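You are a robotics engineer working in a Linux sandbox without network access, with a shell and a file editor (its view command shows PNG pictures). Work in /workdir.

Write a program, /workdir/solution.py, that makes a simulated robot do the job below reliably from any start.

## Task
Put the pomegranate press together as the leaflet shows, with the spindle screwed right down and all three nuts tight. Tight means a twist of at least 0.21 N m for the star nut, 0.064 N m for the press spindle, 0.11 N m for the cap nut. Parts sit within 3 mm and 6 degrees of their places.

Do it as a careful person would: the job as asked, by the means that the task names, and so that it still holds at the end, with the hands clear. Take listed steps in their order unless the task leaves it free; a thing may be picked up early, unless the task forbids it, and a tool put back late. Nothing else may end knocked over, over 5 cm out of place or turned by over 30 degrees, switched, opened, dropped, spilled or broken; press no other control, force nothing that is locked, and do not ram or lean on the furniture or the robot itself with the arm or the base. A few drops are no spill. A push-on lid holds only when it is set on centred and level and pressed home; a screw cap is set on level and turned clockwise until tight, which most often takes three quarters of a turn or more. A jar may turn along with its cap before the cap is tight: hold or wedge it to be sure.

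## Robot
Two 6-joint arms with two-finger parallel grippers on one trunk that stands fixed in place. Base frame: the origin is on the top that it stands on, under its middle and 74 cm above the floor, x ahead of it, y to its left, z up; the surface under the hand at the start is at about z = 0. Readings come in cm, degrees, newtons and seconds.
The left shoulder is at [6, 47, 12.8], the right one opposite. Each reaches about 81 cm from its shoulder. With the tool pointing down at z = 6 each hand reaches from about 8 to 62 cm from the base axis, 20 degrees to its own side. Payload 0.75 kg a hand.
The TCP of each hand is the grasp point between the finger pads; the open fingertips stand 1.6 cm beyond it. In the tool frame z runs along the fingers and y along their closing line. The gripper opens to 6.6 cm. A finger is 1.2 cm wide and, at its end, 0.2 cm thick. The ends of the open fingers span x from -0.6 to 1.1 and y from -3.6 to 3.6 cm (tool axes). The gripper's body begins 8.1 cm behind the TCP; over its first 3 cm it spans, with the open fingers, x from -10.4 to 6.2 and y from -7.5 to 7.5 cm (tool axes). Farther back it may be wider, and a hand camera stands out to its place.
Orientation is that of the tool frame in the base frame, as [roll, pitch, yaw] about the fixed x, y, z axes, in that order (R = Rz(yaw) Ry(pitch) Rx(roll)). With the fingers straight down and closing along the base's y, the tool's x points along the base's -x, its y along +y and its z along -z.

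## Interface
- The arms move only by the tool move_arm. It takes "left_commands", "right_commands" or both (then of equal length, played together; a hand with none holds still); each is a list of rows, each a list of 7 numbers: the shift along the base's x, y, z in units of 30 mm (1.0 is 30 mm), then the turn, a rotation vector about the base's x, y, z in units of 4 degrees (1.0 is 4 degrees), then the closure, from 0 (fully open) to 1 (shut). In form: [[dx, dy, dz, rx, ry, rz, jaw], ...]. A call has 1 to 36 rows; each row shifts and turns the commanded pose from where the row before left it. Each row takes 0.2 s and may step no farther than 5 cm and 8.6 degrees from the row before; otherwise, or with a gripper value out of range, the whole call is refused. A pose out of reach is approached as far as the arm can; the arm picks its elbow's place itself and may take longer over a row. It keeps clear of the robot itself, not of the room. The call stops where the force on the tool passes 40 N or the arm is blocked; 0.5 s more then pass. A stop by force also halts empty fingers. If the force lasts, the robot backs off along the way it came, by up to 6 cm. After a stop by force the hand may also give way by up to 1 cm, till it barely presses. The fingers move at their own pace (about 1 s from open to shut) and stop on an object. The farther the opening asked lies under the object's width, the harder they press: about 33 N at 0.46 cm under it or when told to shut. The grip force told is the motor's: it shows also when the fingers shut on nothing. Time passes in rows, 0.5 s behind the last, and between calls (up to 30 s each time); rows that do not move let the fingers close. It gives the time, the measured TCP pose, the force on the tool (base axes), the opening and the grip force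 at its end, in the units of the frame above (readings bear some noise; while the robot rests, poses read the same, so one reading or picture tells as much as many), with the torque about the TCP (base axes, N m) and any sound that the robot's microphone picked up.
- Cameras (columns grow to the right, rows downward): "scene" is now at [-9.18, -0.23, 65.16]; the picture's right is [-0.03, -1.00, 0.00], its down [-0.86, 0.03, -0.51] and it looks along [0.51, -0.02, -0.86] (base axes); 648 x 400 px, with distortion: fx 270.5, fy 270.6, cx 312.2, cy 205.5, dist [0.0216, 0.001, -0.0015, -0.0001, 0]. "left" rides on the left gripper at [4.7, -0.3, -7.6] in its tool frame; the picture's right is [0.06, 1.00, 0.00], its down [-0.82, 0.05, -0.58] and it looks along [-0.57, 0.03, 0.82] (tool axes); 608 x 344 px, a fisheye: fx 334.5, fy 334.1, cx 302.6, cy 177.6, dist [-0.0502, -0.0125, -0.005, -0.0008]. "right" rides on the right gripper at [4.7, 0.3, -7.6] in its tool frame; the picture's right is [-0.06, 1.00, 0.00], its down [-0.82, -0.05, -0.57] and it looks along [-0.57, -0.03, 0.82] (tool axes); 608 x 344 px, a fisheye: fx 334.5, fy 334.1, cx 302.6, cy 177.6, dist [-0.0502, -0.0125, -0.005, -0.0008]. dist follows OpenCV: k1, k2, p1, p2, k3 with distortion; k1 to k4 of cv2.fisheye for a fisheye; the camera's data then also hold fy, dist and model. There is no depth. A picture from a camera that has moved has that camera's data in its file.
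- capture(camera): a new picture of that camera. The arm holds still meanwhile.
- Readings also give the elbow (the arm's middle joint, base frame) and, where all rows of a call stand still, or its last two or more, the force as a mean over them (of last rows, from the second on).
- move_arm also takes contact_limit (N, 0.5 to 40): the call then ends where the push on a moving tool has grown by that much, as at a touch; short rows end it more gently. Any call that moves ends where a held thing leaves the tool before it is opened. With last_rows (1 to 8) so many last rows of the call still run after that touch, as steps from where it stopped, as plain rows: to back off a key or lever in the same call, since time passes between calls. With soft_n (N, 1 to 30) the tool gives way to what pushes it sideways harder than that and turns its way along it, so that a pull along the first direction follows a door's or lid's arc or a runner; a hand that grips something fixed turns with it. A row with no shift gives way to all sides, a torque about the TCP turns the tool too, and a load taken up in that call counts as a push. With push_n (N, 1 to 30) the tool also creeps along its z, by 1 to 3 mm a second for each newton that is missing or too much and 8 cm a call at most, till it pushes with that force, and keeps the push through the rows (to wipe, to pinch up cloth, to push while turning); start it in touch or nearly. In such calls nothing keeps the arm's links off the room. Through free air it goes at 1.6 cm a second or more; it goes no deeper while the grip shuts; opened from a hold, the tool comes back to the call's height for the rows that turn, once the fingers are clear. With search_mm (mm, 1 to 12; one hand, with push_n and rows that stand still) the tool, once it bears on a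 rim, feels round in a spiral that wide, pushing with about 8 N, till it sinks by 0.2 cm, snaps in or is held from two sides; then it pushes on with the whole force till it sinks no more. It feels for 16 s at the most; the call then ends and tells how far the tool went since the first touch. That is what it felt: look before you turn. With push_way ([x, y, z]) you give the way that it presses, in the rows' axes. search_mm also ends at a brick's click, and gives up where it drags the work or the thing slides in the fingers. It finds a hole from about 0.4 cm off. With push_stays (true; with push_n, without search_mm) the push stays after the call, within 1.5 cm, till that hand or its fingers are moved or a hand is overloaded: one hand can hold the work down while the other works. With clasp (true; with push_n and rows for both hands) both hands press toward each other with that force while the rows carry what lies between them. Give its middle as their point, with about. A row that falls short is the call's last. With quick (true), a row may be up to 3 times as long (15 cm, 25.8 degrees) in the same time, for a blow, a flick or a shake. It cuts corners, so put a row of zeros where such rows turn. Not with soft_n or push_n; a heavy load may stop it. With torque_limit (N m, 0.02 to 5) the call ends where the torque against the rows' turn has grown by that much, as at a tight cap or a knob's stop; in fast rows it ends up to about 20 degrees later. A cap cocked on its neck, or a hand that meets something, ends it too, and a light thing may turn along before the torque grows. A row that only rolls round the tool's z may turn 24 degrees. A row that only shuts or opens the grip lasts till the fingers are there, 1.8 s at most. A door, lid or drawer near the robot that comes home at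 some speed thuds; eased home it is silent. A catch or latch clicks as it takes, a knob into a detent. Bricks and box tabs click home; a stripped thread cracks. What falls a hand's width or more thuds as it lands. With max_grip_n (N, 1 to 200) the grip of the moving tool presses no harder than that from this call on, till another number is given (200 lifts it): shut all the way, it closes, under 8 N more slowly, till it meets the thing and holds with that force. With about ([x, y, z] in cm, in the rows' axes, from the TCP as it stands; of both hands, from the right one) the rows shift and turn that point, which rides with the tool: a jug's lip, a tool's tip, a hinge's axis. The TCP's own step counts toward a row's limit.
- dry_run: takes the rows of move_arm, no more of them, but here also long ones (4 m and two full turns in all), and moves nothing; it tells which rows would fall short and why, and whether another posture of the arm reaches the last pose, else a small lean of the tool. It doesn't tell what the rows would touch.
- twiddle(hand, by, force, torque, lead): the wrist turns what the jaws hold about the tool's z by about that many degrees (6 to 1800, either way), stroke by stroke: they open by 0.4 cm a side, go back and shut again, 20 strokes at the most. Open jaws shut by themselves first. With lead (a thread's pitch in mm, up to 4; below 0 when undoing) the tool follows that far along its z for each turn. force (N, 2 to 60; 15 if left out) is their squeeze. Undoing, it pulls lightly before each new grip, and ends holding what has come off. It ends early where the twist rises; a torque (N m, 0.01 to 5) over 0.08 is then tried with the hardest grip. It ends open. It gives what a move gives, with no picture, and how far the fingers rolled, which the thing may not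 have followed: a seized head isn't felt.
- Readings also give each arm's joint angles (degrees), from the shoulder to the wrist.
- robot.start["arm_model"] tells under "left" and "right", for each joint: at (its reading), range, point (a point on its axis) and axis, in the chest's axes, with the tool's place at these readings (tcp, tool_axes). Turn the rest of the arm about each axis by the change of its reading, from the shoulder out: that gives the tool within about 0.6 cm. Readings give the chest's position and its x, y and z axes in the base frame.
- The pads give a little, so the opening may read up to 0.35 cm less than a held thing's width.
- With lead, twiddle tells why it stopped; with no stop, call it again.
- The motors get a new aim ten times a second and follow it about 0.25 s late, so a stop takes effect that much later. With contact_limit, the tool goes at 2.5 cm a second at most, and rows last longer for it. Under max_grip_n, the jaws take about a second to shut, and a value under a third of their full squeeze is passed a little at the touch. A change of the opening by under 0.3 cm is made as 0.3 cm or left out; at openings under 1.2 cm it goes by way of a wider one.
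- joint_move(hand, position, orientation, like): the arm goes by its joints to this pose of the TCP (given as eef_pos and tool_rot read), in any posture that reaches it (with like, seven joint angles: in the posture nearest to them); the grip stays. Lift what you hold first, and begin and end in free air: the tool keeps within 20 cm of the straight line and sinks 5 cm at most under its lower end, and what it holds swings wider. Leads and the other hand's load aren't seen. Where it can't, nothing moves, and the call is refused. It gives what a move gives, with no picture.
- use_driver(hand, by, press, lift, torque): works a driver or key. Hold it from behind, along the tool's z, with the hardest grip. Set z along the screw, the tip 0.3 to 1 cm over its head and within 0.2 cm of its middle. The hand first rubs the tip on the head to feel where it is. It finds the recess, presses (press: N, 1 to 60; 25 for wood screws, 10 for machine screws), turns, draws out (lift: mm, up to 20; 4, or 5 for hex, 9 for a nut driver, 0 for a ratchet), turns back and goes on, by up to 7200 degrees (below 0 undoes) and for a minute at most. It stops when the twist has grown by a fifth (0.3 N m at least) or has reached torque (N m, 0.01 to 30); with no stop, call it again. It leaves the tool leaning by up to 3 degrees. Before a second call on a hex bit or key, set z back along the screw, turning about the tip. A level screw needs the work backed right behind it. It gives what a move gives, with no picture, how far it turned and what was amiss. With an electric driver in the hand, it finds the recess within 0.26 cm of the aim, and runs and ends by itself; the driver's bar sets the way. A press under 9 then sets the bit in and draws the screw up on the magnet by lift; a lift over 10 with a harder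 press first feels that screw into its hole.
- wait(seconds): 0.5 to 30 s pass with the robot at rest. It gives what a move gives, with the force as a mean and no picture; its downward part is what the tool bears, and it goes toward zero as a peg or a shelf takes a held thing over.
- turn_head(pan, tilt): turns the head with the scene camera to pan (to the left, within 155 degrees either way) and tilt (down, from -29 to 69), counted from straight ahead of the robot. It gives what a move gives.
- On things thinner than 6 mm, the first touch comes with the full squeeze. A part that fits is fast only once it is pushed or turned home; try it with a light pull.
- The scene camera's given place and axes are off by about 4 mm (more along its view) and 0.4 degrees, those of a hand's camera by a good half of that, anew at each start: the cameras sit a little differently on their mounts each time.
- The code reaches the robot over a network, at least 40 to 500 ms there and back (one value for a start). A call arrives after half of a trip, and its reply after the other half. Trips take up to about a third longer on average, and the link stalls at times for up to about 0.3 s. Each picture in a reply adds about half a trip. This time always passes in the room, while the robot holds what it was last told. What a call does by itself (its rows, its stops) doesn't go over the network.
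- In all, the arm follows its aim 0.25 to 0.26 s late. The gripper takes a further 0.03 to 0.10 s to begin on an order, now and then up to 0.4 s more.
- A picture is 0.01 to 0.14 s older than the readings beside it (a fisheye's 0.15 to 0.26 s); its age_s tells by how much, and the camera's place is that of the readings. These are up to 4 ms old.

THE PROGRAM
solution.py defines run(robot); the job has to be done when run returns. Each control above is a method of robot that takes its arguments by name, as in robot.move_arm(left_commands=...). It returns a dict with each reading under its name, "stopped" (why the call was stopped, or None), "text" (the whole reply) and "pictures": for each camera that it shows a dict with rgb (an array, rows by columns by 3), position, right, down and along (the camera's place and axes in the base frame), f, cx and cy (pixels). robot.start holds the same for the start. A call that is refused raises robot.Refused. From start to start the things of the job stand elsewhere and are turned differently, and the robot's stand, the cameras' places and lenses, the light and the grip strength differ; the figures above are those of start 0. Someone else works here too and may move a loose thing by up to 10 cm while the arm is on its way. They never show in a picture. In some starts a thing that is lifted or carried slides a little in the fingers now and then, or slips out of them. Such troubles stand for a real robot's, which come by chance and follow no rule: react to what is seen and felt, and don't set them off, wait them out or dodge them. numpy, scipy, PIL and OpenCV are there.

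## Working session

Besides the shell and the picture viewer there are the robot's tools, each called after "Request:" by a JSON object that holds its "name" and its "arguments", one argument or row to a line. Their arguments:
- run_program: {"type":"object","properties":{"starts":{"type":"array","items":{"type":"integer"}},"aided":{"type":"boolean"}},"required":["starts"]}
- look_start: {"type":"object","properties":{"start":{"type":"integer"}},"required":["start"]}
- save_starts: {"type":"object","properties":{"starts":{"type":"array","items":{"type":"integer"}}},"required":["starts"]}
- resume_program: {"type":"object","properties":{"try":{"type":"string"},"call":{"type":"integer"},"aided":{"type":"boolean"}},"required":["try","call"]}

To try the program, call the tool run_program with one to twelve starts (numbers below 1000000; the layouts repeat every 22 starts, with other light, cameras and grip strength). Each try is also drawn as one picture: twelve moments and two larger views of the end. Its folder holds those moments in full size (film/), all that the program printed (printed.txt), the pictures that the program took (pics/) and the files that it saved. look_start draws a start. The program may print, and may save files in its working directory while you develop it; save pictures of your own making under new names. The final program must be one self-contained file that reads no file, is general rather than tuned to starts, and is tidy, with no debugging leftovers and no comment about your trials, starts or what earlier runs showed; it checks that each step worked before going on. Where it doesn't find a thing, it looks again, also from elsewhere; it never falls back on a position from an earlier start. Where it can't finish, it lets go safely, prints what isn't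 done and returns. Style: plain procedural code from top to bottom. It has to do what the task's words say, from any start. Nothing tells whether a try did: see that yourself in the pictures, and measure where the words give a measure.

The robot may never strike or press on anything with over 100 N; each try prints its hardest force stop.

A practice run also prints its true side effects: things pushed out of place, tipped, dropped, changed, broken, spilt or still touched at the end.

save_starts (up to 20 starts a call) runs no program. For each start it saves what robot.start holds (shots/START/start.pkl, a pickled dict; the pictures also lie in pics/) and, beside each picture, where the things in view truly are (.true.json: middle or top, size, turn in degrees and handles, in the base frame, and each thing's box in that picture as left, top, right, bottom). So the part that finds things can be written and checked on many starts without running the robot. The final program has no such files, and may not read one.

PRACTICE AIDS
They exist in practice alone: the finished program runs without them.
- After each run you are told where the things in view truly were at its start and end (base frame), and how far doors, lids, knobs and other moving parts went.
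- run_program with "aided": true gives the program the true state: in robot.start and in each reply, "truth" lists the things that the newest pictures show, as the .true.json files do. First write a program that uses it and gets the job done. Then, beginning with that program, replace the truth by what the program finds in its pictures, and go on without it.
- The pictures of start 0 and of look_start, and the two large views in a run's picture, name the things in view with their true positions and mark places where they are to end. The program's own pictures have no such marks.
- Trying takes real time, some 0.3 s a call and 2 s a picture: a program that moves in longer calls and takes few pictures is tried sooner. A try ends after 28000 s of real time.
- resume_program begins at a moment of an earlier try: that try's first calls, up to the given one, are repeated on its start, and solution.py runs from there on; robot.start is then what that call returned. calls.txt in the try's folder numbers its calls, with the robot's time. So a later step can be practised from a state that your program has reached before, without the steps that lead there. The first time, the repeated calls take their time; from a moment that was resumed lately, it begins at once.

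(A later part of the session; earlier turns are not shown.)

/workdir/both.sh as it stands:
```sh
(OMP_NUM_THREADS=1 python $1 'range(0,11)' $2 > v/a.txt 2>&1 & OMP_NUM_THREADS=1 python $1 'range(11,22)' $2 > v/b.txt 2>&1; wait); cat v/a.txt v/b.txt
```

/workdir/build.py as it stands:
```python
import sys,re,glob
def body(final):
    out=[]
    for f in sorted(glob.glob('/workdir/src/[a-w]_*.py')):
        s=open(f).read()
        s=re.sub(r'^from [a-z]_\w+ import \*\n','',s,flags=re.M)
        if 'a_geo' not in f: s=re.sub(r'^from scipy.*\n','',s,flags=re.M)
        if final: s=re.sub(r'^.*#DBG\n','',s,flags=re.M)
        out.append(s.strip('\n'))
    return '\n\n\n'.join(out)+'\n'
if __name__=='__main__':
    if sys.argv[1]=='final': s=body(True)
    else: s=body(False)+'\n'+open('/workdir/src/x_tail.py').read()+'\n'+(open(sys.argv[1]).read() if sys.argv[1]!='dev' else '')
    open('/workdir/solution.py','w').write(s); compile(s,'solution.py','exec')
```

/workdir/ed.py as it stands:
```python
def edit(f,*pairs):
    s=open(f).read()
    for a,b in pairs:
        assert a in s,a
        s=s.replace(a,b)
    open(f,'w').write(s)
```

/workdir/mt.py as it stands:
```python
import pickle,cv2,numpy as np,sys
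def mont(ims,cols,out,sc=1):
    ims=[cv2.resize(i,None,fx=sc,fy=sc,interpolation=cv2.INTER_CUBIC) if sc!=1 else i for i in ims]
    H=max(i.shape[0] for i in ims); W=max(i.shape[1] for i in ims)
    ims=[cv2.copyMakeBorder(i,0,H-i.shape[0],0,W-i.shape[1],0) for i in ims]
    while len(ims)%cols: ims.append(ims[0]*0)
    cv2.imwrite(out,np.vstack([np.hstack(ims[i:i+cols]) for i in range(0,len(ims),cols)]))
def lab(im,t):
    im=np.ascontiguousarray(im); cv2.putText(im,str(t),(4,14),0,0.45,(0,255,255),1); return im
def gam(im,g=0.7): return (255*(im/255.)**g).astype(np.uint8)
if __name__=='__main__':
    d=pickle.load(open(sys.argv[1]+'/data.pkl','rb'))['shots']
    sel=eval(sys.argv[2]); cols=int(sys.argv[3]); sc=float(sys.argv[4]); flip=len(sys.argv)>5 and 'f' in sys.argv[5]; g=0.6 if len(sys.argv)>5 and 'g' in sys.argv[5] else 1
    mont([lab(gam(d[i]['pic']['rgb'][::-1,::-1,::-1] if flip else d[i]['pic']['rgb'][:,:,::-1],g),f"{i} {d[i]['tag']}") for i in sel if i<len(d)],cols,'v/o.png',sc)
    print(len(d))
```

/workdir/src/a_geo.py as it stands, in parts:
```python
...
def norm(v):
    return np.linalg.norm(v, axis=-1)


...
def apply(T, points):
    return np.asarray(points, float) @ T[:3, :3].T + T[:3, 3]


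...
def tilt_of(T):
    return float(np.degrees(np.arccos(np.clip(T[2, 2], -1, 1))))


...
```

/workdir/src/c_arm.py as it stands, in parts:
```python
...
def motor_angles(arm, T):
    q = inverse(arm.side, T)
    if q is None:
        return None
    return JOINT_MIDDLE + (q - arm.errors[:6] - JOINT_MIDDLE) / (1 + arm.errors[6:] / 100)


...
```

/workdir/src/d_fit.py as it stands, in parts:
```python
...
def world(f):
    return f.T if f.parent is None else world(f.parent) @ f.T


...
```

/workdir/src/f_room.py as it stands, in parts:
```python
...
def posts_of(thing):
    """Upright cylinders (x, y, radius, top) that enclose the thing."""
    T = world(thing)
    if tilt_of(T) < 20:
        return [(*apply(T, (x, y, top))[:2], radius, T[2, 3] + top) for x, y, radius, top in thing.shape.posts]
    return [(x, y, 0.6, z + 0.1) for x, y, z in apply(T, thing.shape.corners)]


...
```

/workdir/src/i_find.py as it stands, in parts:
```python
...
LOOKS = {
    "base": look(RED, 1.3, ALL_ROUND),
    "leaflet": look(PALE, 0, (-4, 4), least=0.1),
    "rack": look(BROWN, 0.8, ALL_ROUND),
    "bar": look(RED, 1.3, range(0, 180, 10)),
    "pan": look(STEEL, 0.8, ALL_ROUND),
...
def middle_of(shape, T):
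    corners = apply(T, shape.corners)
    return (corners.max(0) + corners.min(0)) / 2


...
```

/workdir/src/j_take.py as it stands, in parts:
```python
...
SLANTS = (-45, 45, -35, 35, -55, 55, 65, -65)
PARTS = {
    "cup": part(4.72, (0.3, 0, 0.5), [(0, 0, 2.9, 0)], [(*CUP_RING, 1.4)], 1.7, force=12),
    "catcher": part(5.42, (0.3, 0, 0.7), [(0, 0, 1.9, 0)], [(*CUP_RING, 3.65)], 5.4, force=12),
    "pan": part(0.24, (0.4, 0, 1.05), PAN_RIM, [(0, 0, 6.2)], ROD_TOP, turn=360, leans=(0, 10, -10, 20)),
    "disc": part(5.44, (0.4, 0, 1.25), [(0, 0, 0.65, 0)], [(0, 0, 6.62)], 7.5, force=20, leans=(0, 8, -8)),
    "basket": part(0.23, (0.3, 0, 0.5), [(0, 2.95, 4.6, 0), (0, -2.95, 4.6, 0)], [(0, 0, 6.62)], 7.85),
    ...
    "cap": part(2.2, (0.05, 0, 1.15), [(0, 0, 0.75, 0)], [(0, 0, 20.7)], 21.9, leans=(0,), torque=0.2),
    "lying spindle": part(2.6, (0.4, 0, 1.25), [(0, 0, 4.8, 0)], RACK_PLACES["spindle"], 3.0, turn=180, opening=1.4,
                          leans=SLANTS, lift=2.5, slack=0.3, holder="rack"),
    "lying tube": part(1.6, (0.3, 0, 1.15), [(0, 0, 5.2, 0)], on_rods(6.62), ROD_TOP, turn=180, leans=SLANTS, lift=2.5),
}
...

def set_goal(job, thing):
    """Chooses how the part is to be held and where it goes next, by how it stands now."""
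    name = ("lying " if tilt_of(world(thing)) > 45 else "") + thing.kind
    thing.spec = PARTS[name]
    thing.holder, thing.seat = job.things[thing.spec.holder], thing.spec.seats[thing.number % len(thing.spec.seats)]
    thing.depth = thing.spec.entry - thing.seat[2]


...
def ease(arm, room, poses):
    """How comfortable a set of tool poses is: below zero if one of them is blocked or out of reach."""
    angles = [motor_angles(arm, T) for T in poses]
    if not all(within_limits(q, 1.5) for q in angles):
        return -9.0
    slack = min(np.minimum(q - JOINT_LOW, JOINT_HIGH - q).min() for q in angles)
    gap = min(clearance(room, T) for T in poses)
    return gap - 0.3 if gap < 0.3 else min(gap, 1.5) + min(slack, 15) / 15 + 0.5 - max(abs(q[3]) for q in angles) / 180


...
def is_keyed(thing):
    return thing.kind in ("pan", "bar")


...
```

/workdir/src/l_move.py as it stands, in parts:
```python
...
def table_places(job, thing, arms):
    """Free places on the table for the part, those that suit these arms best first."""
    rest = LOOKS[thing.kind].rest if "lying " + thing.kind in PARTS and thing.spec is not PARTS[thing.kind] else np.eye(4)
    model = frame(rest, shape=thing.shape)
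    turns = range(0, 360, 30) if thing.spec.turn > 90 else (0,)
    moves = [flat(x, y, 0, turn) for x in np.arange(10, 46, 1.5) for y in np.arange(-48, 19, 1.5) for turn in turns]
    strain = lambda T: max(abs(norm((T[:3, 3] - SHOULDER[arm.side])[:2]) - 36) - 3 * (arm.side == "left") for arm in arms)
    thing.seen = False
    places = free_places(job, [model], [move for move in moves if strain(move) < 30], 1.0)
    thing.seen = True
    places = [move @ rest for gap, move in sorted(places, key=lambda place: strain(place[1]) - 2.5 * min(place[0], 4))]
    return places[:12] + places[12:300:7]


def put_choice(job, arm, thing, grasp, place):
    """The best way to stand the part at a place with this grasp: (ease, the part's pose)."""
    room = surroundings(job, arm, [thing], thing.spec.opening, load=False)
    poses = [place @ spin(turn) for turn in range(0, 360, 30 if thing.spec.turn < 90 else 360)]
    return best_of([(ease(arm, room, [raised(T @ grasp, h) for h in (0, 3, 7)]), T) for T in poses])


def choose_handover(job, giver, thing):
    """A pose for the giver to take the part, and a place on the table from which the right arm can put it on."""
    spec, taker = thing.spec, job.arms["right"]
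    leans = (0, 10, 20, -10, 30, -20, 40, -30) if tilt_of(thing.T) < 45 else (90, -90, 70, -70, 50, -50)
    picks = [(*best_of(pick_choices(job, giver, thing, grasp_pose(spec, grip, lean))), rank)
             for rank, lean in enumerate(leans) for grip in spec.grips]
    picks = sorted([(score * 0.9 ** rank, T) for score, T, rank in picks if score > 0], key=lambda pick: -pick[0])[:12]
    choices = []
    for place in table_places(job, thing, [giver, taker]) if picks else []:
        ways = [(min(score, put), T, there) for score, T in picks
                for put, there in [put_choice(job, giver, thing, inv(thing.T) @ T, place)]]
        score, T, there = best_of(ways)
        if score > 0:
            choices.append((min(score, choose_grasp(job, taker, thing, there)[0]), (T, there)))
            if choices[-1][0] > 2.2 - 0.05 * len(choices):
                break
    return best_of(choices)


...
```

```bash
cd /workdir && python - <<'E'
from ed import edit
edit('src/f_room.py',("    return [(x, y, 0.6, z + 0.1) for x, y, z in apply(T, thing.shape.corners)]",
"    return [(px, py, radius, pz + radius) for x, y, radius, top in thing.shape.posts\n            for px, py, pz in apply(T, np.linspace((x, y, 0.3), (x, y, top - 0.3), 6))]"))
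edit('src/j_take.py',("for T in poses\n            if T[2, 2] < -0.3 and apply(T, room.hand[:, :3])[:, 2].min() > 0.22]","for T in poses]"),
("""    angles = [motor_angles(arm, T) for T in poses]
    if not all""","""    if poses[0][2, 2] > -0.3 or apply(poses[0], room.hand[:, :3])[:, 2].min() < 0.22:
        return -9.0
    angles = [motor_angles(arm, T) for T in poses]
    if not all"""),
("return gap - 0.3 if gap < 0.3 else","return gap + 0.1 if gap < 0.3 else"),
("3.0, turn=180, opening=1.4,\n                          leans","3.0, opening=1.4,\n                          leans"),
("ROD_TOP, turn=180, leans=SLANTS","ROD_TOP, leans=SLANTS"),
("""    name = ("lying " if tilt_of(world(thing)) > 45 else "") + thing.kind
    thing.spec = PARTS[name]
""","""    thing.lying = tilt_of(world(thing)) > 45
    thing.spec = PARTS["lying " * thing.lying + thing.kind]
"""))
edit('src/l_move.py',("""    rest = LOOKS[thing.kind].rest if "lying " + thing.kind in PARTS and thing.spec is not PARTS[thing.kind] else np.eye(4)
""","""    rest = LOOKS[thing.kind].rest if thing.lying else np.eye(4)
"""),("if thing.spec.turn > 90 else (0,)","if thing.lying or is_keyed(thing) else (0,)"),
("range(0, 360, 30 if thing.spec.turn < 90 else 360)]","range(0, 360, 360 if is_keyed(thing) else 15 if thing.lying else 30)]"),
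("leans = (0, 10, 20, -10, 30, -20, 40, -30) if tilt_of(thing.T) < 45 else (90, -90, 70, -70, 50, -50)","leans = (90, -90, 70, -70, 110, -110, 130, -130, 50, -50) if thing.lying else (0, 10, 20, -10, 30, -20, 40, -30)"))
edit('src/m_run.py',("    set_goal(job, thing)\n","    set_goal(job, thing)\n    job.clutter = [post for post in job.clutter if norm(post[:2] - middle_of(thing.shape, thing.T)[:2]) > 5]\n"))
E
sh both.sh ghost.py
```

```text
0 15 1361 ['pan -9 l2.41 ', 'plunger -9 l2.0 ', 'spindle 0.13 2.68 r1.82 ']
1 13 1378 ['pan -0.02 l2.64 ', 'disc -9 l2.41 ', 'spindle 0.22 2.68 r1.96 ']
2 8 1204 []
3 13 1286 ['plunger -9 l2.0 ', 'spindle -9 2.68 r2.18 ']
4 10 1246 ['pan -9 l2.85 ']
5 9 1231 ['pan -0.6 l2.23 ', 'spindle 0.81 2.68 ']
6 10 1243 ['pan -0.8 l2.88 ']
7 10 1310 ['disc -9 l2.41 ', 'DRAG', 'grip 0.17 r2.16 ']
8 13 1354 ['disc -9 l2.41 ', 'basket -9 l3.0 ', 'plunger -9 l2.0 ']
9 14 1201 ['spindle 0.1 2.68 r0.25 ']
10 10 1248 ['pan -9 l2.88 ', 'disc -9 l2.41 ']
11 12 1345 ['pan -9 l2.88 ', 'star 1 -9 r1.68 ', 'spindle -9 2.68 r2.39 ']
12 11 1270 ['pan -9 l2.5 ', 'DRAG', 'washer 1 0.24 r-9 ']
13 14 1470 ['pan -9 l2.59 ', 'disc -9 l2.41 ', 'plunger -9 l2.0 ', 'DRAG', 'spindle -9 2.68 r2.67 ']
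14 9 1232 ['pan -0.01 l2.52 ']
15 13 1396 ['pan -9 l2.85 ', 'disc -9 l2.41 ', 'plunger -9 l2.0 ', 'DRAG', 'cap 0.3 r2.14 ']
16 13 1379 ['pan -0.01 l2.5 ', 'disc -9 l2.41 ', 'plunger -9 l2.0 ', 'DRAG']
17 12 1294 ['pan -0.54 l2.88 ', 'disc -9 l2.41 ', 'star 2 -9 r1.31 ']
18 11 1347 ['pan -9 l2.7 ', 'disc -9 l2.41 ', 'DRAG']
19 11 1318 ['pan -9 l2.27 ', 'disc -9 l2.41 ']
20 12 1359 ['pan -9 l1.57 ', 'disc -9 l2.41 ', 'DRAG']
21 10 1290 ['disc -9 l2.41 ', 'cap -9 r1.77 ']
```

```bash
cd /workdir && python build.py dev
```

```text
(no output)
```

Request:
{"name": "run_program", "arguments": {
  "starts": [10,17,2,4],
  "aided": true
}}

```text
start 10: the program ran to its end; ended at 1038 s after 407 calls; force stops 0; side effects: none; picture: runs/020_start10/film.png
truly, at the start (base frame, cm): press base middle [21.0, -9.5, 9.5], turned -67.0 degrees; juice cup middle [25.4, -40.5, 2.0], turned 153.0 degrees; seed catcher middle [19.5, -27.7, 1.0], turned 82.0 degrees; juice pan middle [43.4, 17.3, 0.8], turned -92.0 degrees; drain disc middle [21.0, 20.0, 0.6], turned 6.0 degrees; press basket middle [38.9, -2.3, 2.8], turned 124.0 degrees; press plunger middle [29.5, 12.2, 2.9], turned 54.0 degrees; spacer tube middle [46.5, -29.5, 5.3], turned -90.0 degrees; spacer tube middle [46.5, -34.5, 5.3], turned -90.0 degrees; crossbar middle [58.8, -40.0, 0.9], turned -75.0 degrees; washer middle [46.5, -45.3, 1.7], turned -90.0 degrees; hand grip middle [38.1, -28.3, 0.6], turned -166.0 degrees; star nut middle [40.0, -14.7, 0.9], turned -98.0 degrees; star nut middle [38.5, -35.7, 0.9], turned 113.0 degrees; press spindle middle [46.5, -40.0, 4.9], turned -90.0 degrees; cap nut middle [31.0, -46.9, 0.9], turned 119.0 degrees
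truly, at the end (base frame, cm): press base middle [21.0, -9.5, 9.5], turned -67.0 degrees; juice cup middle [16.4, -11.4, 3.4], turned 41.0 degrees; seed catcher middle [16.5, -11.4, 4.7], turned -80.0 degrees; juice pan middle [22.8, -8.7, 7.0], turned -67.0 degrees; drain disc middle [24.2, -8.1, 7.2], turned -16.0 degrees; press basket middle [24.3, -8.0, 9.4], turned -169.0 degrees; press plunger middle [24.4, -7.9, 10.7], turned 63.0 degrees; spacer tube middle [21.5, -1.8, 11.2], turned 142.0 degrees; spacer tube middle [46.4, -34.5, 5.3], turned -90.0 degrees; crossbar middle [58.8, -40.0, 0.9], turned -75.0 degrees; washer middle [46.5, -49.9, 1.7], turned -90.0 degrees; hand grip middle [38.1, -28.3, 0.6], turned -166.0 degrees; star nut middle [40.0, -14.7, 0.9], turned -98.0 degrees; star nut middle [38.5, -35.7, 0.9], turned 113.0 degrees; press spindle middle [46.4, -40.0, 4.9], turned -90.0 degrees; cap nut middle [31.0, -46.9, 0.9], turned 119.0 degrees
['== tube 1 call 352 shot 75 t=867.5'] ['Trouble: the pan or its place is not seen as it should be.', 'Trouble: the tube 2 is not where it was seen.', 'Trouble: the tube 2 is not where it was seen.', "Trouble: the tube 2 can't be taken.", "Trouble: the tube 2 can't be taken.", "Trouble: the tube 2 can't be taken.", "Trouble: the tube 2 can't be taken.", 'Not fitted: tube 2, bar, washer 1, washer 2, star 1, star 2, spindle, ']

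start 17: the program ran to its end; ended at 1929 s after 676 calls; force stops 0; side effects: none; picture: runs/020_start17/film.png
truly, at the start (base frame, cm): press base middle [32.1, -15.0, 9.5], turned -90.0 degrees; juice cup middle [55.1, -22.6, 2.0], turned 33.0 degrees; seed catcher middle [45.5, -18.4, 1.0], turned 102.0 degrees; juice pan middle [36.6, 8.6, 0.8], turned 53.0 degrees; drain disc middle [37.7, 29.1, 0.6], turned 152.0 degrees; press basket middle [14.1, -7.4, 2.8], turned 9.0 degrees; press plunger middle [17.8, 7.1, 2.9], turned -91.0 degrees; spacer tube middle [50.7, -30.2, 5.3], turned -96.0 degrees; spacer tube middle [50.2, -35.2, 5.3], turned -96.0 degrees; crossbar middle [34.8, -39.5, 0.9], turned -88.0 degrees; washer middle [49.0, -46.0, 1.7], turned -96.0 degrees; washer middle [48.6, -50.5, 1.7], turned -96.0 degrees; hand grip middle [22.6, -32.5, 0.6], turned -131.0 degrees; star nut middle [41.7, -31.8, 0.9], turned 79.0 degrees; star nut middle [35.7, -27.8, 0.9], turned 95.0 degrees; press spindle middle [49.6, -40.7, 4.9], turned -96.0 degrees
truly, at the end (base frame, cm): 
['== washer 1 call 629 shot 117 t=1778.6'] ['Trouble: the catcher is not where it was seen.', 'Trouble: the pan does not go into its place.', 'Trouble: the tube 1 does not go into its place.', 'Trouble: washer 2 slipped out of the fingers.', "Trouble: the washer 2 can't be taken.", "Trouble: the washer 2 can't be taken.", "Trouble: the washer 2 can't be taken.", "Trouble: the washer 2 can't be taken."]

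start 2: the program ran to its end; ended at 388 s after 169 calls; force stops 0; side effects: none; picture: runs/020_start2/film.png
truly, at the start (base frame, cm): press base middle [23.4, -28.4, 9.5], turned -125.0 degrees; juice cup middle [21.9, -52.0, 2.0], turned -32.0 degrees; seed catcher middle [2.4, -61.2, 1.0], turned 163.0 degrees; juice pan middle [35.4, 5.2, 0.8], turned 84.0 degrees; drain disc middle [20.9, -10.5, 0.6], turned 21.0 degrees; press basket middle [10.1, -6.5, 2.8], turned 51.0 degrees; press plunger middle [14.6, 4.5, 2.9], turned -51.0 degrees; spacer tube middle [41.5, -44.5, 5.3], turned -90.0 degrees; spacer tube middle [41.5, -49.5, 5.3], turned -90.0 degrees; crossbar middle [30.1, -51.3, 0.9], turned -92.0 degrees; hand grip middle [4.1, -32.1, 0.6], turned -118.0 degrees; star nut middle [39.2, -34.5, 0.9], turned 61.0 degrees; star nut middle [35.2, -52.5, 0.9], turned 90.0 degrees; press spindle middle [49.2, -46.9, 1.3], turned -19.0 degrees; cap nut middle [24.8, -62.3, 0.9], turned -118.0 degrees; tasting pick middle [40.3, 33.4, 4.3], turned -90.0 degrees
truly, at the end (base frame, cm): press base middle [23.4, -28.4, 9.5], turned -125.0 degrees; juice cup middle [19.3, -25.5, 3.4], turned 173.0 degrees; seed catcher middle [2.4, -61.2, 1.0], turned 163.0 degrees; juice pan middle [35.4, 5.2, 0.8], turned 84.0 degrees; drain disc middle [20.9, -10.5, 0.6], turned 21.0 degrees; press basket middle [10.1, -6.5, 2.8], turned 51.0 degrees; press plunger middle [14.6, 4.5, 2.9], turned -51.0 degrees; spacer tube middle [41.5, -44.5, 5.3], turned -90.0 degrees; spacer tube middle [41.5, -49.5, 5.3], turned -90.0 degrees; crossbar middle [30.1, -51.3, 0.9], turned -92.0 degrees; washer middle [41.5, -60.3, 1.7], turned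 -90.0 degrees; washer middle [41.5, -64.9, 1.7], turned -90.0 degrees; hand grip middle [4.1, -32.1, 0.6], turned -118.0 degrees; star nut middle [39.2, -34.5, 0.9], turned 61.0 degrees; star nut middle [35.2, -52.5, 0.9], turned 90.0 degrees; press spindle middle [49.2, -46.9, 1.3], turned -19.0 degrees
['== cup call 63 shot 17 t=156.4'] ['Trouble: the fingers did not close on the catcher.', 'Trouble: the fingers did not close on the catcher.', 'Trouble: the fingers did not close on the catcher.', 'Trouble: the fingers did not close on the catcher.', 'Trouble: the fingers did not close on the catcher.', 'Trouble: the fingers did not close on the catcher.', 'Not fitted: catcher, pan, disc, basket, plunger, tube 1, tube 2, bar, ']

start 4: the program ran to its end; ended at 670 s after 230 calls; force stops 0; side effects: none; picture: runs/020_start4/film.png
truly, at the start (base frame, cm): press base middle [32.6, -15.2, 9.5], turned -92.0 degrees; juice cup middle [46.7, -14.3, 2.0], turned 2.0 degrees; seed catcher middle [24.6, -48.4, 1.0], turned -151.0 degrees; juice pan middle [43.1, 9.3, 0.8], turned -92.0 degrees; drain disc middle [22.9, 1.6, 0.6], turned 164.0 degrees; press basket middle [17.1, -11.4, 2.8], turned 79.0 degrees; press plunger middle [18.7, 19.1, 2.9], turned -30.0 degrees; spacer tube middle [46.5, -29.5, 5.3], turned -90.0 degrees; spacer tube middle [46.5, -34.5, 5.3], turned -90.0 degrees; crossbar middle [34.0, -39.1, 0.9], turned -95.0 degrees; washer middle [46.5, -45.3, 1.7], turned -90.0 degrees; washer middle [46.5, -49.9, 1.7], turned -90.0 degrees; hand grip middle [22.9, -37.0, 0.6], turned 144.0 degrees; star nut middle [39.8, -30.4, 0.9], turned 88.0 degrees; star nut middle [39.9, -36.3, 0.9], turned 97.0 degrees;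 press spindle middle [56.6, -45.1, 1.3], turned -55.0 degrees
truly, at the end (base frame, cm): press base middle [32.6, -15.2, 9.5], turned -92.0 degrees; juice cup middle [27.6, -15.0, 3.4], turned 42.0 degrees; seed catcher middle [27.5, -15.0, 4.7], turned -2.0 degrees; juice pan middle [35.5, -13.9, 7.0], turned -116.0 degrees; drain disc middle [23.3, 1.9, 0.6], turned 165.0 degrees; press basket middle [17.1, -11.4, 2.8], turned 79.0 degrees; press plunger middle [18.7, 19.1, 2.9], turned -30.0 degrees; spacer tube middle [46.5, -29.5, 5.3], turned -90.0 degrees; spacer tube middle [46.5, -34.5, 5.3], turned -90.0 degrees; crossbar middle [34.0, -39.1, 0.9], turned -95.0 degrees; washer middle [46.5, -49.9, 1.7], turned -90.0 degrees; hand grip middle [22.9, -37.0, 0.6], turned 144.0 degrees; star nut middle [39.8, -30.4, 0.9], turned 88.0 degrees; star nut middle [39.9, -36.3, 0.9], turned 97.0 degrees; press spindle middle [56.6, -45.1, 1.3], turned -55.0 degrees; cap nut middle [33.6, -51.1, 0.9], turned 158.0 degrees
['== catcher call 89 shot 23 t=218.5'] ['Trouble: pan slipped out of the fingers.', 'Trouble: the pan is not where it was seen.', 'Trouble: the pan is not where it was seen.', 'Trouble: the pan is not where it was seen.', 'Trouble: the pan is not where it was seen.', 'Trouble: the pan is not where it was seen.', 'Not fitted: pan, disc, basket, plunger, tube 1, tube 2, bar, washer 1,']
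```

```bash
cd /workdir && cut -c1-190 runs/020_start10/log.txt
```

```text
  survey {'cup': np.float64(0.33), 'disc': np.float64(0.49), 'catcher': np.float64(0.65), 'cap': np.float64(0.28), 'star 1': np.float64(0.39), 'star 2': np.float64(0.39), 'basket': np.float6
  calibrated right [0.98 0.66 1.94 1.51 2.53 1.13 0.83] [-0.   -0.13 -0.16 -0.    1.49 -0.45  0.16  0.52  0.24  0.01  0.3  -0.12]
  sweep ['spindle'] {'spindle': np.float64(0.2)}
== ready call 35 shot 11 t=107.2
  grasp 3.0
  look 0.4 0.49 [-0.21 -0.3   0.05] 0
  look 0.36 0.85 [-0.    0.02  0.03] 0
  look 0.28 0.51 [0.03 0.02 0.05] 0
  at grasp [-0.15  0.04 -0.16] [ 0.01 -0.16  0.1   0.04 -0.61  0.2 ]
  gap 4.66 10.3
  line up 0.36 0.43 [ 0.33  0.01  0.5   0.53 -0.19 -0.02] [-0.31  0.13 -2.11 -0.96  0.12 -0.  ]
  line up 0.34 0.47 [ 0.33  0.01  0.49  0.5  -0.18  0.  ] [-0.16 -0.05 -0.82  0.31  0.17 -0.  ]
  est-true (mid) [0.14 0.11 0.22] tilt 0.4 1.0
   wiggled -0.16
   down -0.3 0 0.13 [0.02 0.14] [-1.6, -5.4, 12.1]
  seated 0.36 [0.04 0.1  0.14] 0.5 | true [-0.05 -8.38  1.4 ] tilt 0 yaw 107 base [ 24.1  -8.2 -67. ]
== cup call 64 shot 17 t=170.2
  grasp 2.41
  look 0.51 0.96 [-0.3  -0.01  0.04] 0
  look 0.47 0.96 [0.   0.02 0.01] 0
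  look 0.4 0.94 [-0.01  0.01  0.01] 0
  at grasp [0.05 0.21 0.06] [-0.1  -0.18 -0.08 -0.19  0.24  0.07]
  gap 5.25 9.7
  line up 0.38 0.43 [ 0.31 -0.02  0.66  0.08  0.93 -0.  ] [ 0.07  0.14 -3.31 -0.14 -1.01  0.  ]
  line up 0.37 0.43 [ 0.32 -0.02  0.64 -0.15  1.23  0.01] [ 0.07 -0.34 -2.37 -0.22 -0.25  0.  ]
  est-true (mid) [0.03 0.01 0.12] tilt 0.3 1.0
   wiggled -0.29
   down 0.85 0 0.9 [0.14 0.07] [0.4, 1.4, 2.8]
   down -0.3 0 0.07 [ 0.07 -0.04] [-0.3, -0.2, 7.5]
  seated 0.47 [ 0.01 -0.15  0.14] 0.6 | true [-0.09 -8.47  3.7 ] tilt 0 yaw -22 base [ 24.1  -8.2 -67. ]
== catcher call 88 shot 23 t=222.9
  grasp -9
  calibrated left [1.27 1.31 0.67 1.4  3.24] [ 0.02 -0.15 -0.56 -3.1  -1.29  0.72  0.4   0.24  0.08 -0.43  0.1   0.08]
  handover left 2.85 [14.5  9. ]
  look 0.36 0.92 [ 0.01 -0.02  0.03] 0
  look 0.36 0.95 [0.04 0.03 0.05] 0
  look 0.31 0.9 [0.02 0.03 0.01] 0
  at grasp [-0.02 -0.05 -0.03] [ 0.01 -0.07  0.   -0.11 -0.05 -0.13]
  gap 0.22 33.0
  look 0.6 0.97 [-0.61  0.68 -0.  ] 0
  look 0.36 0.8 [-0.02 -0.09 -0.01] 0
  look 0.34 0.65 [ 0.01 -0.05  0.02] 0
  at grasp [-0.04 -0.09 -0.  ] [ 0.03 -0.05 -0.02  0.1  -0.27 -0.02]
  gap 0.37 33.1
  line up 0.41 0.0 [ 0.34 -0.06  1.03  0.86  0.7   0.28] [ -0.2   -0.02 -14.47   0.31   1.63   0.31]
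Trouble: the pan or its place is not seen as it should be.
  survey {'disc': np.float64(0.73), 'star 1': np.float64(0.57), 'star 2': np.float64(0.55), 'cap': np.float64(0.46), 'basket': np.float64(0.55), 'grip': np.float64(0.61), 'plunger': np.float
  grasp 1.86
  look 0.42 0.92 [-0.35 -0.13 -0.02] 0
  look 0.41 0.87 [0.05 0.03 0.04] 0
  look 0.37 0.69 [0.   0.02 0.01] 0
  at grasp [-0.01  0.06  0.03] [ 0.    0.02 -0.03  0.29 -0.14  0.03]
  gap 0.37 32.9
  line up 0.42 0.36 [ 0.41  0.05  0.96 -0.78 -0.28 -1.64] [ -0.38   0.04 -14.2    0.32   0.21  -1.38]
  line up 0.42 0.33 [ 0.42  0.05  0.92 -1.04 -0.28 -1.68] [ -0.08  -0.09 -13.38  -0.19  -0.05  -0.12]
  est-true (mid) [0.02 0.06 0.16] tilt 0.2 1.0
   wiggled -0.47
   down 11.9 0 11.73 [ 0.02 -0.03] [2.5, 3.7, 1.3]
   down 10.3 0 10.16 [ 0.02 -0.01] [4.5, 7.6, 0.9]
   down 8.7 0 8.92 [-0.09 -0.05] [0.5, 1.3, 1.2]
   down 7.1 0 7.27 [-0.06 -0.01] [0.8, 1.0, 2.2]
   down 5.5 0 5.69 [-0.12  0.01] [0.6, 0.5, 1.0]
   down 3.9 0 4.18 [-0.09 -0.1 ] [2.5, 0.9, 1.9]
   down 2.3 0 2.42 [-0.12 -0.11] [-0.1, 1.0, 1.0]
   down 0.7 0 0.84 [-0.06 -0.02] [2.4, 1.4, 1.5]
   down -0.3 0 0.06 [-0.09 -0.1 ] [2.2, 0.7, 5.2]
  seated 0.49 [ 0.07  0.2  -0.04] 0.1 | true [-0.07  0.06  6.2 ] tilt 0 yaw -0 base [ 24.1  -8.2 -67. ]
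== pan call 204 shot 47 t=506.6
  grasp -9
  handover left 2.41 [13.   4.5]
  look 0.44 0.89 [ 0.38 -0.39  0.04] 0
  look 0.47 0.89 [ 0.01  0.   -0.03] 0
  look 0.37 0.86 [ 0.01 -0.02  0.01] 0
  at grasp [ 0.1  -0.04 -0.09] [ 0.03 -0.07  0.09 -0.13 -0.17  0.14]
  gap 5.37 17.6
  look 0.46 0.82 [-0.34  0.5   0.04] 0
  look 0.45 0.82 [-0.06  0.01 -0.02] 0
  look 0.37 0.58 [ 0.    0.   -0.01] 0
  at grasp [-0.02  0.14  0.14] [-0.11  0.08 -0.12 -0.04  0.14  0.13]
  gap 5.37 19.3
  line up 0.3 0.36 [ 0.39  0.    1.26 -0.45  0.04  0.01] [ 0.05 -0.16 -2.84 -0.53  0.09 -0.  ]
  line up 0.42 0.39 [ 0.38 -0.01  1.27  0.24 -0.37  0.  ] [-0.18 -0.02 -1.8   0.59  0.25  0.  ]
  est-true (mid) [ 0.04 -0.    0.02] tilt 0.6 0.0
   wiggled -0.01
   down -0.3 0 -0.01 [-0.09 -0.11] [0.0, 0.4, 10.2]
  seated 0.33 [-0.03  0.04  0.  ] 0.1 | true [-0.13  0.13  6.6 ] tilt 0 yaw 52 base [ 24.1  -8.2 -67. ]
== disc call 257 shot 57 t=646.4
  grasp 3.0
  look 0.27 0.52 [-0.14  0.03 -0.07] 0
  look 0.24 0.59 [ 0.   -0.06  0.06] 0
  look 0.27 0.38 [-0.04  0.06  0.13] 0
  at grasp [ 0.05  0.18 -0.17] [-0.13  0.03  0.01 -0.06 -0.03  0.17]
  gap 0.26 32.6
  line up 0.3 0.32 [0.35 0.08 0.57 0.85 1.37 0.71] [-0.23  0.21 -2.89  0.48  1.56  0.01]
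  line up 0.34 0.32 [ 0.25  0.05  0.51  0.37  1.96 -0.54] [-0.29 -0.36 -2.12  0.14  0.2   0.  ]
  est-true (mid) [ 0.    0.   -0.01] tilt 0.2 2.0
   wiggled -0.23
   down -0.3 0 0.03 [ 0.05 -0.14] [-0.6, 0.5, 13.6]
  seated 0.34 [0.06 0.01 0.01] 0.5 | true [0.   0.18 6.65] tilt 0 yaw -103 base [ 24.1  -8.2 -67. ]
== basket call 287 shot 63 t=710.0
  grasp 1.48
  look 0.41 0.87 [-0.09  0.22  0.05] 0
  look 0.35 0.88 [-0.02 -0.08 -0.06] 0
  look 0.33 0.78 [-0.01  0.09 -0.05] 0
  at grasp [-0.19  0.1  -0.23] [-0.08  0.    0.36  0.29 -0.15 -0.02]
  gap 1.44 17.2
  line up 0.42 0.42 [ 0.23 -0.02  0.25 -0.07 -1.85  0.1 ] [ 0.05  0.07 -6.65 -1.97  0.27 -0.01]
  line up 0.35 0.48 [ 0.27 -0.02  0.2  -0.09 -1.91  0.13] [-0.16  0.11 -4.88 -0.08  0.3  -0.  ]
  est-true (mid) [ 0.03 -0.15  0.1 ] tilt 0.3 2.0
   wiggled -0.12
   down 3.43 0 3.46 [-0.05  0.04] [-0.5, 0.8, 2.0]
   down 1.83 0 1.85 [-0.02  0.05] [1.2, 0.9, 2.4]
   down -0.3 0 0.07 [-0.05 -0.2 ] [1.4, 1.1, 8.4]
  seated 0.19 [-0.01  0.08  0.11] 0.5 | true [-0.14  0.35  7.8 ] tilt 0 yaw 130 base [ 24.1  -8.2 -67. ]
== plunger call 318 shot 69 t=778.1
  grasp 2.78
  look 0.43 0.21 [-0.33 -0.    0.04] 0
  look 0.36 0.4 [-0.06 -0.06  0.01] 0
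  look 0.35 0.27 [ 0.05 -0.01 -0.09] 0
  at grasp [-0.22 -0.01  0.26] [-0.08 -0.2  -0.17 -0.09 -0.16  0.08]
  gap 1.55 33.1
  line up 0.35 0.49 [ 0.31 -0.01  0.49  0.22 -0.06  0.03] [ -0.21  -0.01 -13.98   0.52  -0.25   0.  ]
  line up 0.35 0.49 [ 0.31 -0.01  0.49  0.26 -0.02  0.04] [ -0.21   0.08 -12.77   0.08   0.21   0.  ]
  est-true (mid) [ 0.05 -0.03  0.04] tilt 0.2 0.0
   wiggled 0.02
   down 11.48 0 12.38 [-0.14 -0.14] [3.2, 7.9, 16.3]
   down 11.48 0.2 12.06 [0.12 0.01] [-0.9, -1.6, 0.2]
   down 11.48 0.35 11.6 [-0.05  0.04] [-3.1, -1.2, -2.3]
   down 9.88 0 10.07 [0.03 0.05] [2.2, 8.4, 4.8]
   down 8.28 0 8.43 [0.08 0.03] [3.1, 8.7, 3.4]
   down 6.68 0 7.06 [0.13 0.  ] [0.4, 6.1, 4.8]
   down 5.08 0 5.44 [0.14 0.02] [-1.7, -3.1, 5.6]
   down 3.48 0 3.76 [0.18 0.05] [-4.5, -6.7, 6.2]
   down 1.88 0 1.93 [ 0.16 -0.01] [-1.1, 0.7, 3.3]
   down -0.3 0 0.02 [ 0.15 -0.  ] [-1.5, -1.7, 13.6]
  seated 0.46 [-0.02  0.07  0.1 ] 0.0 | true [-6.89  0.07  6.65] tilt 0 yaw -151 base [ 24.1  -8.2 -67. ]
== tube 1 call 352 shot 75 t=867.5
  grasp 2.84
  look 0.24 0.29 [-0.37 -0.29 -0.03] 0
  look 0.23 0.49 [ 0.03 -0.    0.01] 0
  look 0.19 0.38 [ 0.01  0.01 -0.05] 0
Trouble: the tube 2 is not where it was seen.
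  survey {'star 1': np.float64(0.58), 'star 2': np.float64(0.54), 'cap': np.float64(0.47), 'grip': np.float64(0.61)} ['tube 2']
  survey {'star 1': np.float64(0.58), 'star 2': np.float64(0.53), 'cap': np.float64(0.46), 'grip': np.float64(0.6)} ['tube 2']
  sweep ['tube 2'] {}
  sweep ['tube 2'] {'tube 2': np.float64(0.21)}
  survey {'star 1': np.float64(0.57), 'star 2': np.float64(0.53), 'cap': np.float64(0.46), 'grip': np.float64(0.6)} []
  grasp 1.52
  look 0.18 0.3 [-1.58  0.75 -0.01] -179
Trouble: the tube 2 is not where it was seen.
  survey {'star 1': np.float64(0.57), 'star 2': np.float64(0.53), 'cap': np.float64(0.47), 'grip': np.float64(0.61)} ['tube 2']
  survey {'star 1': np.float64(0.59), 'star 2': np.float64(0.53), 'cap': np.float64(0.46), 'grip': np.float64(0.61)} ['tube 2']
  sweep ['tube 2'] {}
  sweep ['tube 2'] {}
  sweep ['tube 2'] {}
  sweep ['tube 2'] {}
  sweep ['tube 2'] {}
  sweep ['tube 2'] {}
  sweep ['tube 2'] {}
  sweep ['tube 2'] {}
  sweep ['tube 2'] {'tube 2': np.float64(0.25)}
  survey {'star 1': np.float64(0.57), 'star 2': np.float64(0.53), 'cap': np.float64(0.47), 'grip': np.float64(0.61)} []
  grasp -9
  handover right -9 None
Trouble: the tube 2 can't be taken.
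  survey {'star 1': np.float64(0.57), 'star 2': np.float64(0.53), 'cap': np.float64(0.46), 'grip': np.float64(0.6)} []
  grasp -9
  handover right -9 None
Trouble: the tube 2 can't be taken.
  survey {'star 1': np.float64(0.57), 'star 2': np.float64(0.52), 'cap': np.float64(0.47), 'grip': np.float64(0.61)} []
  grasp -9
  handover right -9 None
Trouble: the tube 2 can't be taken.
  survey {'star 1': np.float64(0.57), 'star 2': np.float64(0.53), 'cap': np.float64(0.46), 'grip': np.float64(0.61)} []
  grasp -9
  handover right -9 None
Trouble: the tube 2 can't be taken.
Not fitted: tube 2, bar, washer 1, washer 2, star 1, star 2, spindle, grip, cap.
```

```bash
cd /workdir && cat fm.py; grep -v "^   down.* 0 \|survey\|at grasp" runs/020_start17/log.txt | cut -c1-150 | awk '/== plunger/{p=1} /== cup/{p=1} /== pan/{p=0} p' | head -120; ls runs/020_start10/fits | tr '\n' ' '
```

```text
import sys,cv2,glob
from mt import mont
a=sys.argv[1].split(',');run=glob.glob(f'runs/{int(a[0]):03d}_start'+(a[1] if len(a)>1 else '*'))[0]; sel=eval(sys.argv[2]); cols=int(sys.argv[3]) if len(sys.argv)>3 else 2; sc=float(sys.argv[4]) if len(sys.argv)>4 else .75
ims=[cv2.imread(f'{run}/fits/{i:03d}.jpg') for i in sel]; ims=[i for i in ims if i is not None]
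mont([cv2.resize(i,None,fx=sc,fy=sc,interpolation=cv2.INTER_AREA) for i in ims],cols,'v/o.png')
== cup call 67 shot 17 t=175.8
  grasp 2.41
  look 0.05 0.18 [-0.66 -2.06 -0.01] 0
Trouble: the catcher is not where it was seen.
  grasp 2.41
  look 0.39 0.94 [-0.25 -0.03  0.06] 0
  look 0.36 0.78 [-0.01  0.03  0.01] 0
  look 0.33 0.74 [ 0.01 -0.01  0.03] 0
  gap 5.33 10.2
  line up 0.38 0.32 [ 0.24  0.    0.63 -0.22  0.69  0.02] [-0.23  0.27 -3.57  0.36  0.65  0.  ]
  line up 0.39 0.35 [ 0.27  0.    0.6  -0.13  0.58  0.01] [-0.25  0.02 -2.63  0.03 -0.43  0.  ]
  est-true (mid) [ 0.12 -0.04  0.18] tilt 0.4 1.0
   wiggled -0.34
  seated 0.47 [ 0.03 -0.14  0.01] 0.5 | true [-0.1 -8.3  3.7] tilt 0 yaw 45 base [ 35.5 -15.  -90. ]
== catcher call 103 shot 25 t=270.4
  grasp -0.54
  calibrated left [1.09 0.77 1.14 1.18 1.05] [ 0.02 -0.06  0.04  0.22  1.8   0.86  0.48  0.18  0.35  0.43 -0.09  0.09]
  handover left 2.42 [23.5 -1.5]
  look 0.37 0.94 [ 0.04  0.03 -0.01] 0
  look 0.36 0.89 [-0.01  0.05 -0.02] 0
  look 0.34 0.81 [-0.01 -0.02 -0.  ] 0
  gap 0.23 33.6
  look 0.43 0.9 [ 0.89 -0.07  0.02] 2
  look 0.42 0.83 [-0.02 -0.06  0.08] 0
  look 0.39 0.75 [-0.03  0.04  0.02] 0
  gap 0.36 32.9
  line up 0.42 0.41 [ 0.4   0.04  0.98 -0.34  0.12 -0.49] [ -0.42  -0.31 -14.98   0.04   0.5    0.05]
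  line up 0.42 0.4 [ 0.41  0.04  0.93 -0.58 -0.03 -0.55] [  0.02  -0.04 -13.51   0.17   0.33   0.03]
  est-true (mid) [0.06 0.   0.01] tilt 0.4 0.0
   wiggled -0.16
   down 10.3 0.2 11.18 [-0. -0.] [-1.8, -4.1, 0.1]
   down 10.3 0.35 10.99 [-0.08  0.06] [-2.5, -1.1, -1.4]
   down 10.3 0.55 10.94 [-0.24  0.08] [1.8, -1.4, -1.3]
  line up 0.4 0.32 [ 0.48  0.07  1.02 -1.35 -4.05 -2.  ] [ -0.36  -0.93 -14.86   3.37   2.52  -0.91]
  line up 0.43 0.19 [ 0.53  0.04  1.03 -1.54 -4.82 -2.31] [  0.01  -0.35 -13.33   1.04   0.23  -0.49]
  est-true (mid) [-0.85  0.23  0.1 ] tilt 1.1 1.0
   wiggled -0.12
   down 11.9 0.2 12.56 [ 0.06 -0.14] [7.1, 4.5, 12.2]
   down 11.9 0.35 12.67 [0.01 0.06] [-0.5, -0.3, 3.3]
   down 11.9 0.55 12.66 [ 0.14 -0.13] [0.9, 0.4, 4.0]
  line up 0.41 0.45 [ 0.47  0.04  0.97 -1.21 -5.75 -1.81] [  0.11  -1.15 -14.71   0.49   0.3    1.7 ]
  line up 0.41 0.33 [ 0.48  0.04  0.95 -1.37 -5.85 -1.87] [ -0.01  -0.39 -13.42   0.19   0.08   0.12]
  est-true (mid) [-2.    0.22 -0.01] tilt 0.2 1.0
   wiggled -0.37
   down 10.3 0.2 10.62 [ 0.04 -0.07] [5.4, 4.2, 4.8]
   down 8.7 0.2 9.2 [ 0.14 -0.2 ] [5.2, 5.2, 5.9]
   down 8.7 0.35 9.22 [ 0.22 -0.18] [-1.4, 0.8, -0.1]
   down 8.7 0.55 9.25 [ 0.28 -0.11] [-1.6, 0.7, 0.0]
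Trouble: the pan does not go into its place.
  grasp 2.09
  look 0.46 0.9 [-0.29  0.17  0.  ] 0
  look 0.43 0.9 [-0.01 -0.05  0.06] 0
  look 0.38 0.84 [0.01 0.04 0.04] 0
  gap 0.36 33.2
  line up 0.41 0.45 [ 0.38  0.03  1.03 -0.76 -0.05 -0.62] [ -0.63  -1.1  -14.41   0.42   0.46  -0.48]
  line up 0.43 0.2 [ 0.41  0.04  0.97 -1.09 -0.29 -0.72] [ -0.12  -0.35 -12.92   0.66  -0.03  -0.17]
  est-true (mid) [-1.02  0.17 -0.01] tilt 0.7 1.0
   wiggled -0.08
   down 11.9 0.2 12.67 [ 0.05 -0.29] [5.1, 2.7, 10.4]
   down 11.9 0.35 12.69 [-0.03 -0.04] [2.3, 3.1, 8.1]
   down 11.9 0.55 12.7 [ 0.14 -0.14] [0.3, 1.0, 6.0]
  line up 0.39 0.32 [ 0.45  0.04  0.97 -1.15 -0.99 -1.61] [  0.3    0.55 -15.03  -0.27   1.38  -0.34]
  line up 0.42 0.41 [ 0.47  0.05  0.95 -1.29 -1.   -1.96] [ -0.04   0.07 -13.48   0.3    0.05  -0.16]
  est-true (mid) [ 0.01 -0.03  0.06] tilt 0.3 1.0
   wiggled -0.11
   down 10.3 0.2 11.25 [-0.01  0.03] [2.4, -0.4, 10.6]
   down 10.3 0.35 11.12 [ 0.07 -0.  ] [-0.7, -1.9, 0.2]
   down 10.3 0.55 10.98 [-0.17  0.13] [1.0, -1.1, 0.7]
  line up 0.4 0.39 [ 0.53  0.07  1.01 -1.92 -5.35 -3.49] [  0.07   0.06 -14.72   4.18   1.69  -1.7 ]
  line up 0.44 0.33 [ 0.59  0.04  1.02 -2.08 -6.27 -3.81] [  0.03  -0.27 -13.33   1.38   0.04  -0.53]
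  est-true (mid) [ 0.03 -0.03  0.01] tilt 1.4 1.0
   wiggled -0.53
  seated 0.51 [-0.06 -0.17 -0.02] 0.6 | true [ 0.03 -0.02  6.2 ] tilt 0 yaw -0 base [ 36.2 -15.3 -86. ]
== plunger call 391 shot 80 t=1088.0
  grasp 2.69
  look 0.39 0.22 [-0.06 -0.21 -0.01] 0
  look 0.28 0.34 [ 0.04  0.   -0.  ] 0
  look 0.33 0.17 [-0.03  0.03  0.03] 0
  gap 1.45 32.8
  line up 0.27 0.49 [ 0.36 -0.    0.44 -0.41 -0.12  0.  ] [ -0.04  -0.38 -14.23   0.37   0.56  -0.  ]
  line up 0.31 0.49 [ 0.32 -0.01  0.48 -0.6  -0.23  0.04] [  0.09  -0.21 -12.88   0.19   0.19   0.  ]
  est-true (mid) [0.06 0.04 0.15] tilt 0.3 1.0
   wiggled -0.7
   down -0.3 0.2 0.18 [-0.08  0.01] [-1.8, -5.0, 2.0]
   down -0.3 0.35 0.17 [-0.12  0.01] [-1.6, -1.6, 1.8]
   down -0.3 0.55 0.22 [-0.05 -0.05] [-6.2, -8.9, -3.0]
  line up 0.27 0.48 [ 0.33 -0.02  0.44 -0.08  0.86  0.05] [ -0.05  -0.33 -14.31  -0.83  -0.72  -0.  ]
  line up 0.3 0.49 [ 0.25 -0.01  0.47 -0.1   0.15  0.04] [  0.1    0.01 -13.1    0.89   0.06  -0.  ]
  est-true (mid) [0.09 0.13 0.17] tilt 0.9 1.0
   wiggled -0.85
   down -0.3 0.2 0.22 [-0.06 -0.02] [-0.5, 0.1, 2.2]
   down -0.3 0.35 0.21 [-0.07 -0.02] [2.2, -0.2, 3.0]
   down -0.3 0.55 0.2 [0.04 0.05] [0.8, -0.2, 4.5]
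  line up 0.26 0.48 [ 0.24  0.    0.41 -0.09  0.83  0.  ] [  0.19  -0.02 -14.45  -0.4   -0.28  -0.  ]
  line up 0.27 0.48 [ 0.19 -0.01  0.46 -0.36  0.88  0.03] [  0.23  -0.11 -12.7    0.58  -0.21   0.  ]
  est-true (mid) [0.13 0.12 0.07] tilt 0.6 1.0
   wiggled -0.17
   down -0.3 0.2 0.17 [-0.05  0.05] [4.6, 4.9, 7.8]
   down -0.3 0.35 0.18 [-0.06  0.09] [-0.2, -3.8, -2.6]
   down -0.3 0.55 0.16 [0.02 0.14] [-0.6, -2.6, -1.0]
Trouble: the tube 1 does not go into its place.
  grasp 2.71
  look 0.33 0.2 [-0.03  0.06  0.03] 0
  look 0.28 0.36 [-0.05  0.02 -0.01] 0
  look 0.35 0.17 [0.04 0.05 0.05] 0
  gap 1.51 33.5
  line up 0.38 0.56 [ 0.3  -0.    0.5   0.31 -0.01 -0.01] [ -0.52  -0.24 -13.34   0.6   -0.53  -0.  ]
  line up 0.36 0.56 [ 0.3  -0.    0.5   0.3  -0.03 -0.02] [ -0.16   0.14 -13.21   0.02  -0.26   0.  ]
  est-true (mid) [ 0.05 -0.12  0.08] tilt 0.3 0.0
   wiggled -0.59
  seated 0.43 [0.07 0.02 0.1 ] 0.3 | true [-6.72  0.1   6.65] tilt 0 yaw 144 base [ 36.1 -15.2 -85. ]
== tube 1 call 522 shot 97 t=1478.0
  grasp 2.84
  look 0.31 0.25 [-0.33 -0.12 -0.02] 0
  look 0.26 0.38 [-0.05 -0.    0.01] 0
  look 0.3 0.31 [ 0.03 -0.02  0.03] 0
  gap 1.43 32.9
  line up 0.44 0.44 [ 0.29 -0.01  0.51  0.24 -0.41  0.02] [ -0.3    0.1  -14.22   0.63   0.76  -0.  ]
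  line up 0.42 0.42 [ 0.29 -0.01  0.51  0.25 -0.38  0.02] [  0.17  -0.08 -13.1   -0.39  -0.07   0.  ]
  est-true (mid) [ 0.03  0.1  -0.13] tilt 0.4 1.0
004.jpg 005.jpg 006.jpg 007.jpg 008.jpg 009.jpg 010.jpg 011.jpg 012.jpg 013.jpg 014.jpg 015.jpg 016.jpg 017.jpg 018.jpg 019.jpg 020.jpg 021.jpg 022.jpg 023.jpg 027.jpg 028.jpg 029.jpg 030.jpg 031.jpg 032.jpg 033.jpg 034.jpg 035.jpg 036.jpg 037.jpg 038.jpg 039.jpg 040.jpg 042.jpg 043.jpg 044.jpg 045.jpg 046.jpg 047.jpg 048.jpg 049.jpg 050.jpg 051.jpg 052.jpg 053.jpg 054.jpg 055.jpg 056.jpg 057.jpg 058.jpg 059.jpg 060.jpg 061.jpg 062.jpg 063.jpg 064.jpg 065.jpg 066.jpg 067.jpg 068.jpg 069.jpg 070.jpg 071.jpg 072.jpg 073.jpg 074.jpg 075.jpg 076.jpg 077.jpg 078.jpg 081.jpg 082.jpg 084.jpg 087.jpg 088.jpg 089.jpg 090.jpg 091.jpg 092.jpg 093.jpg 094.jpg 095.jpg 
```

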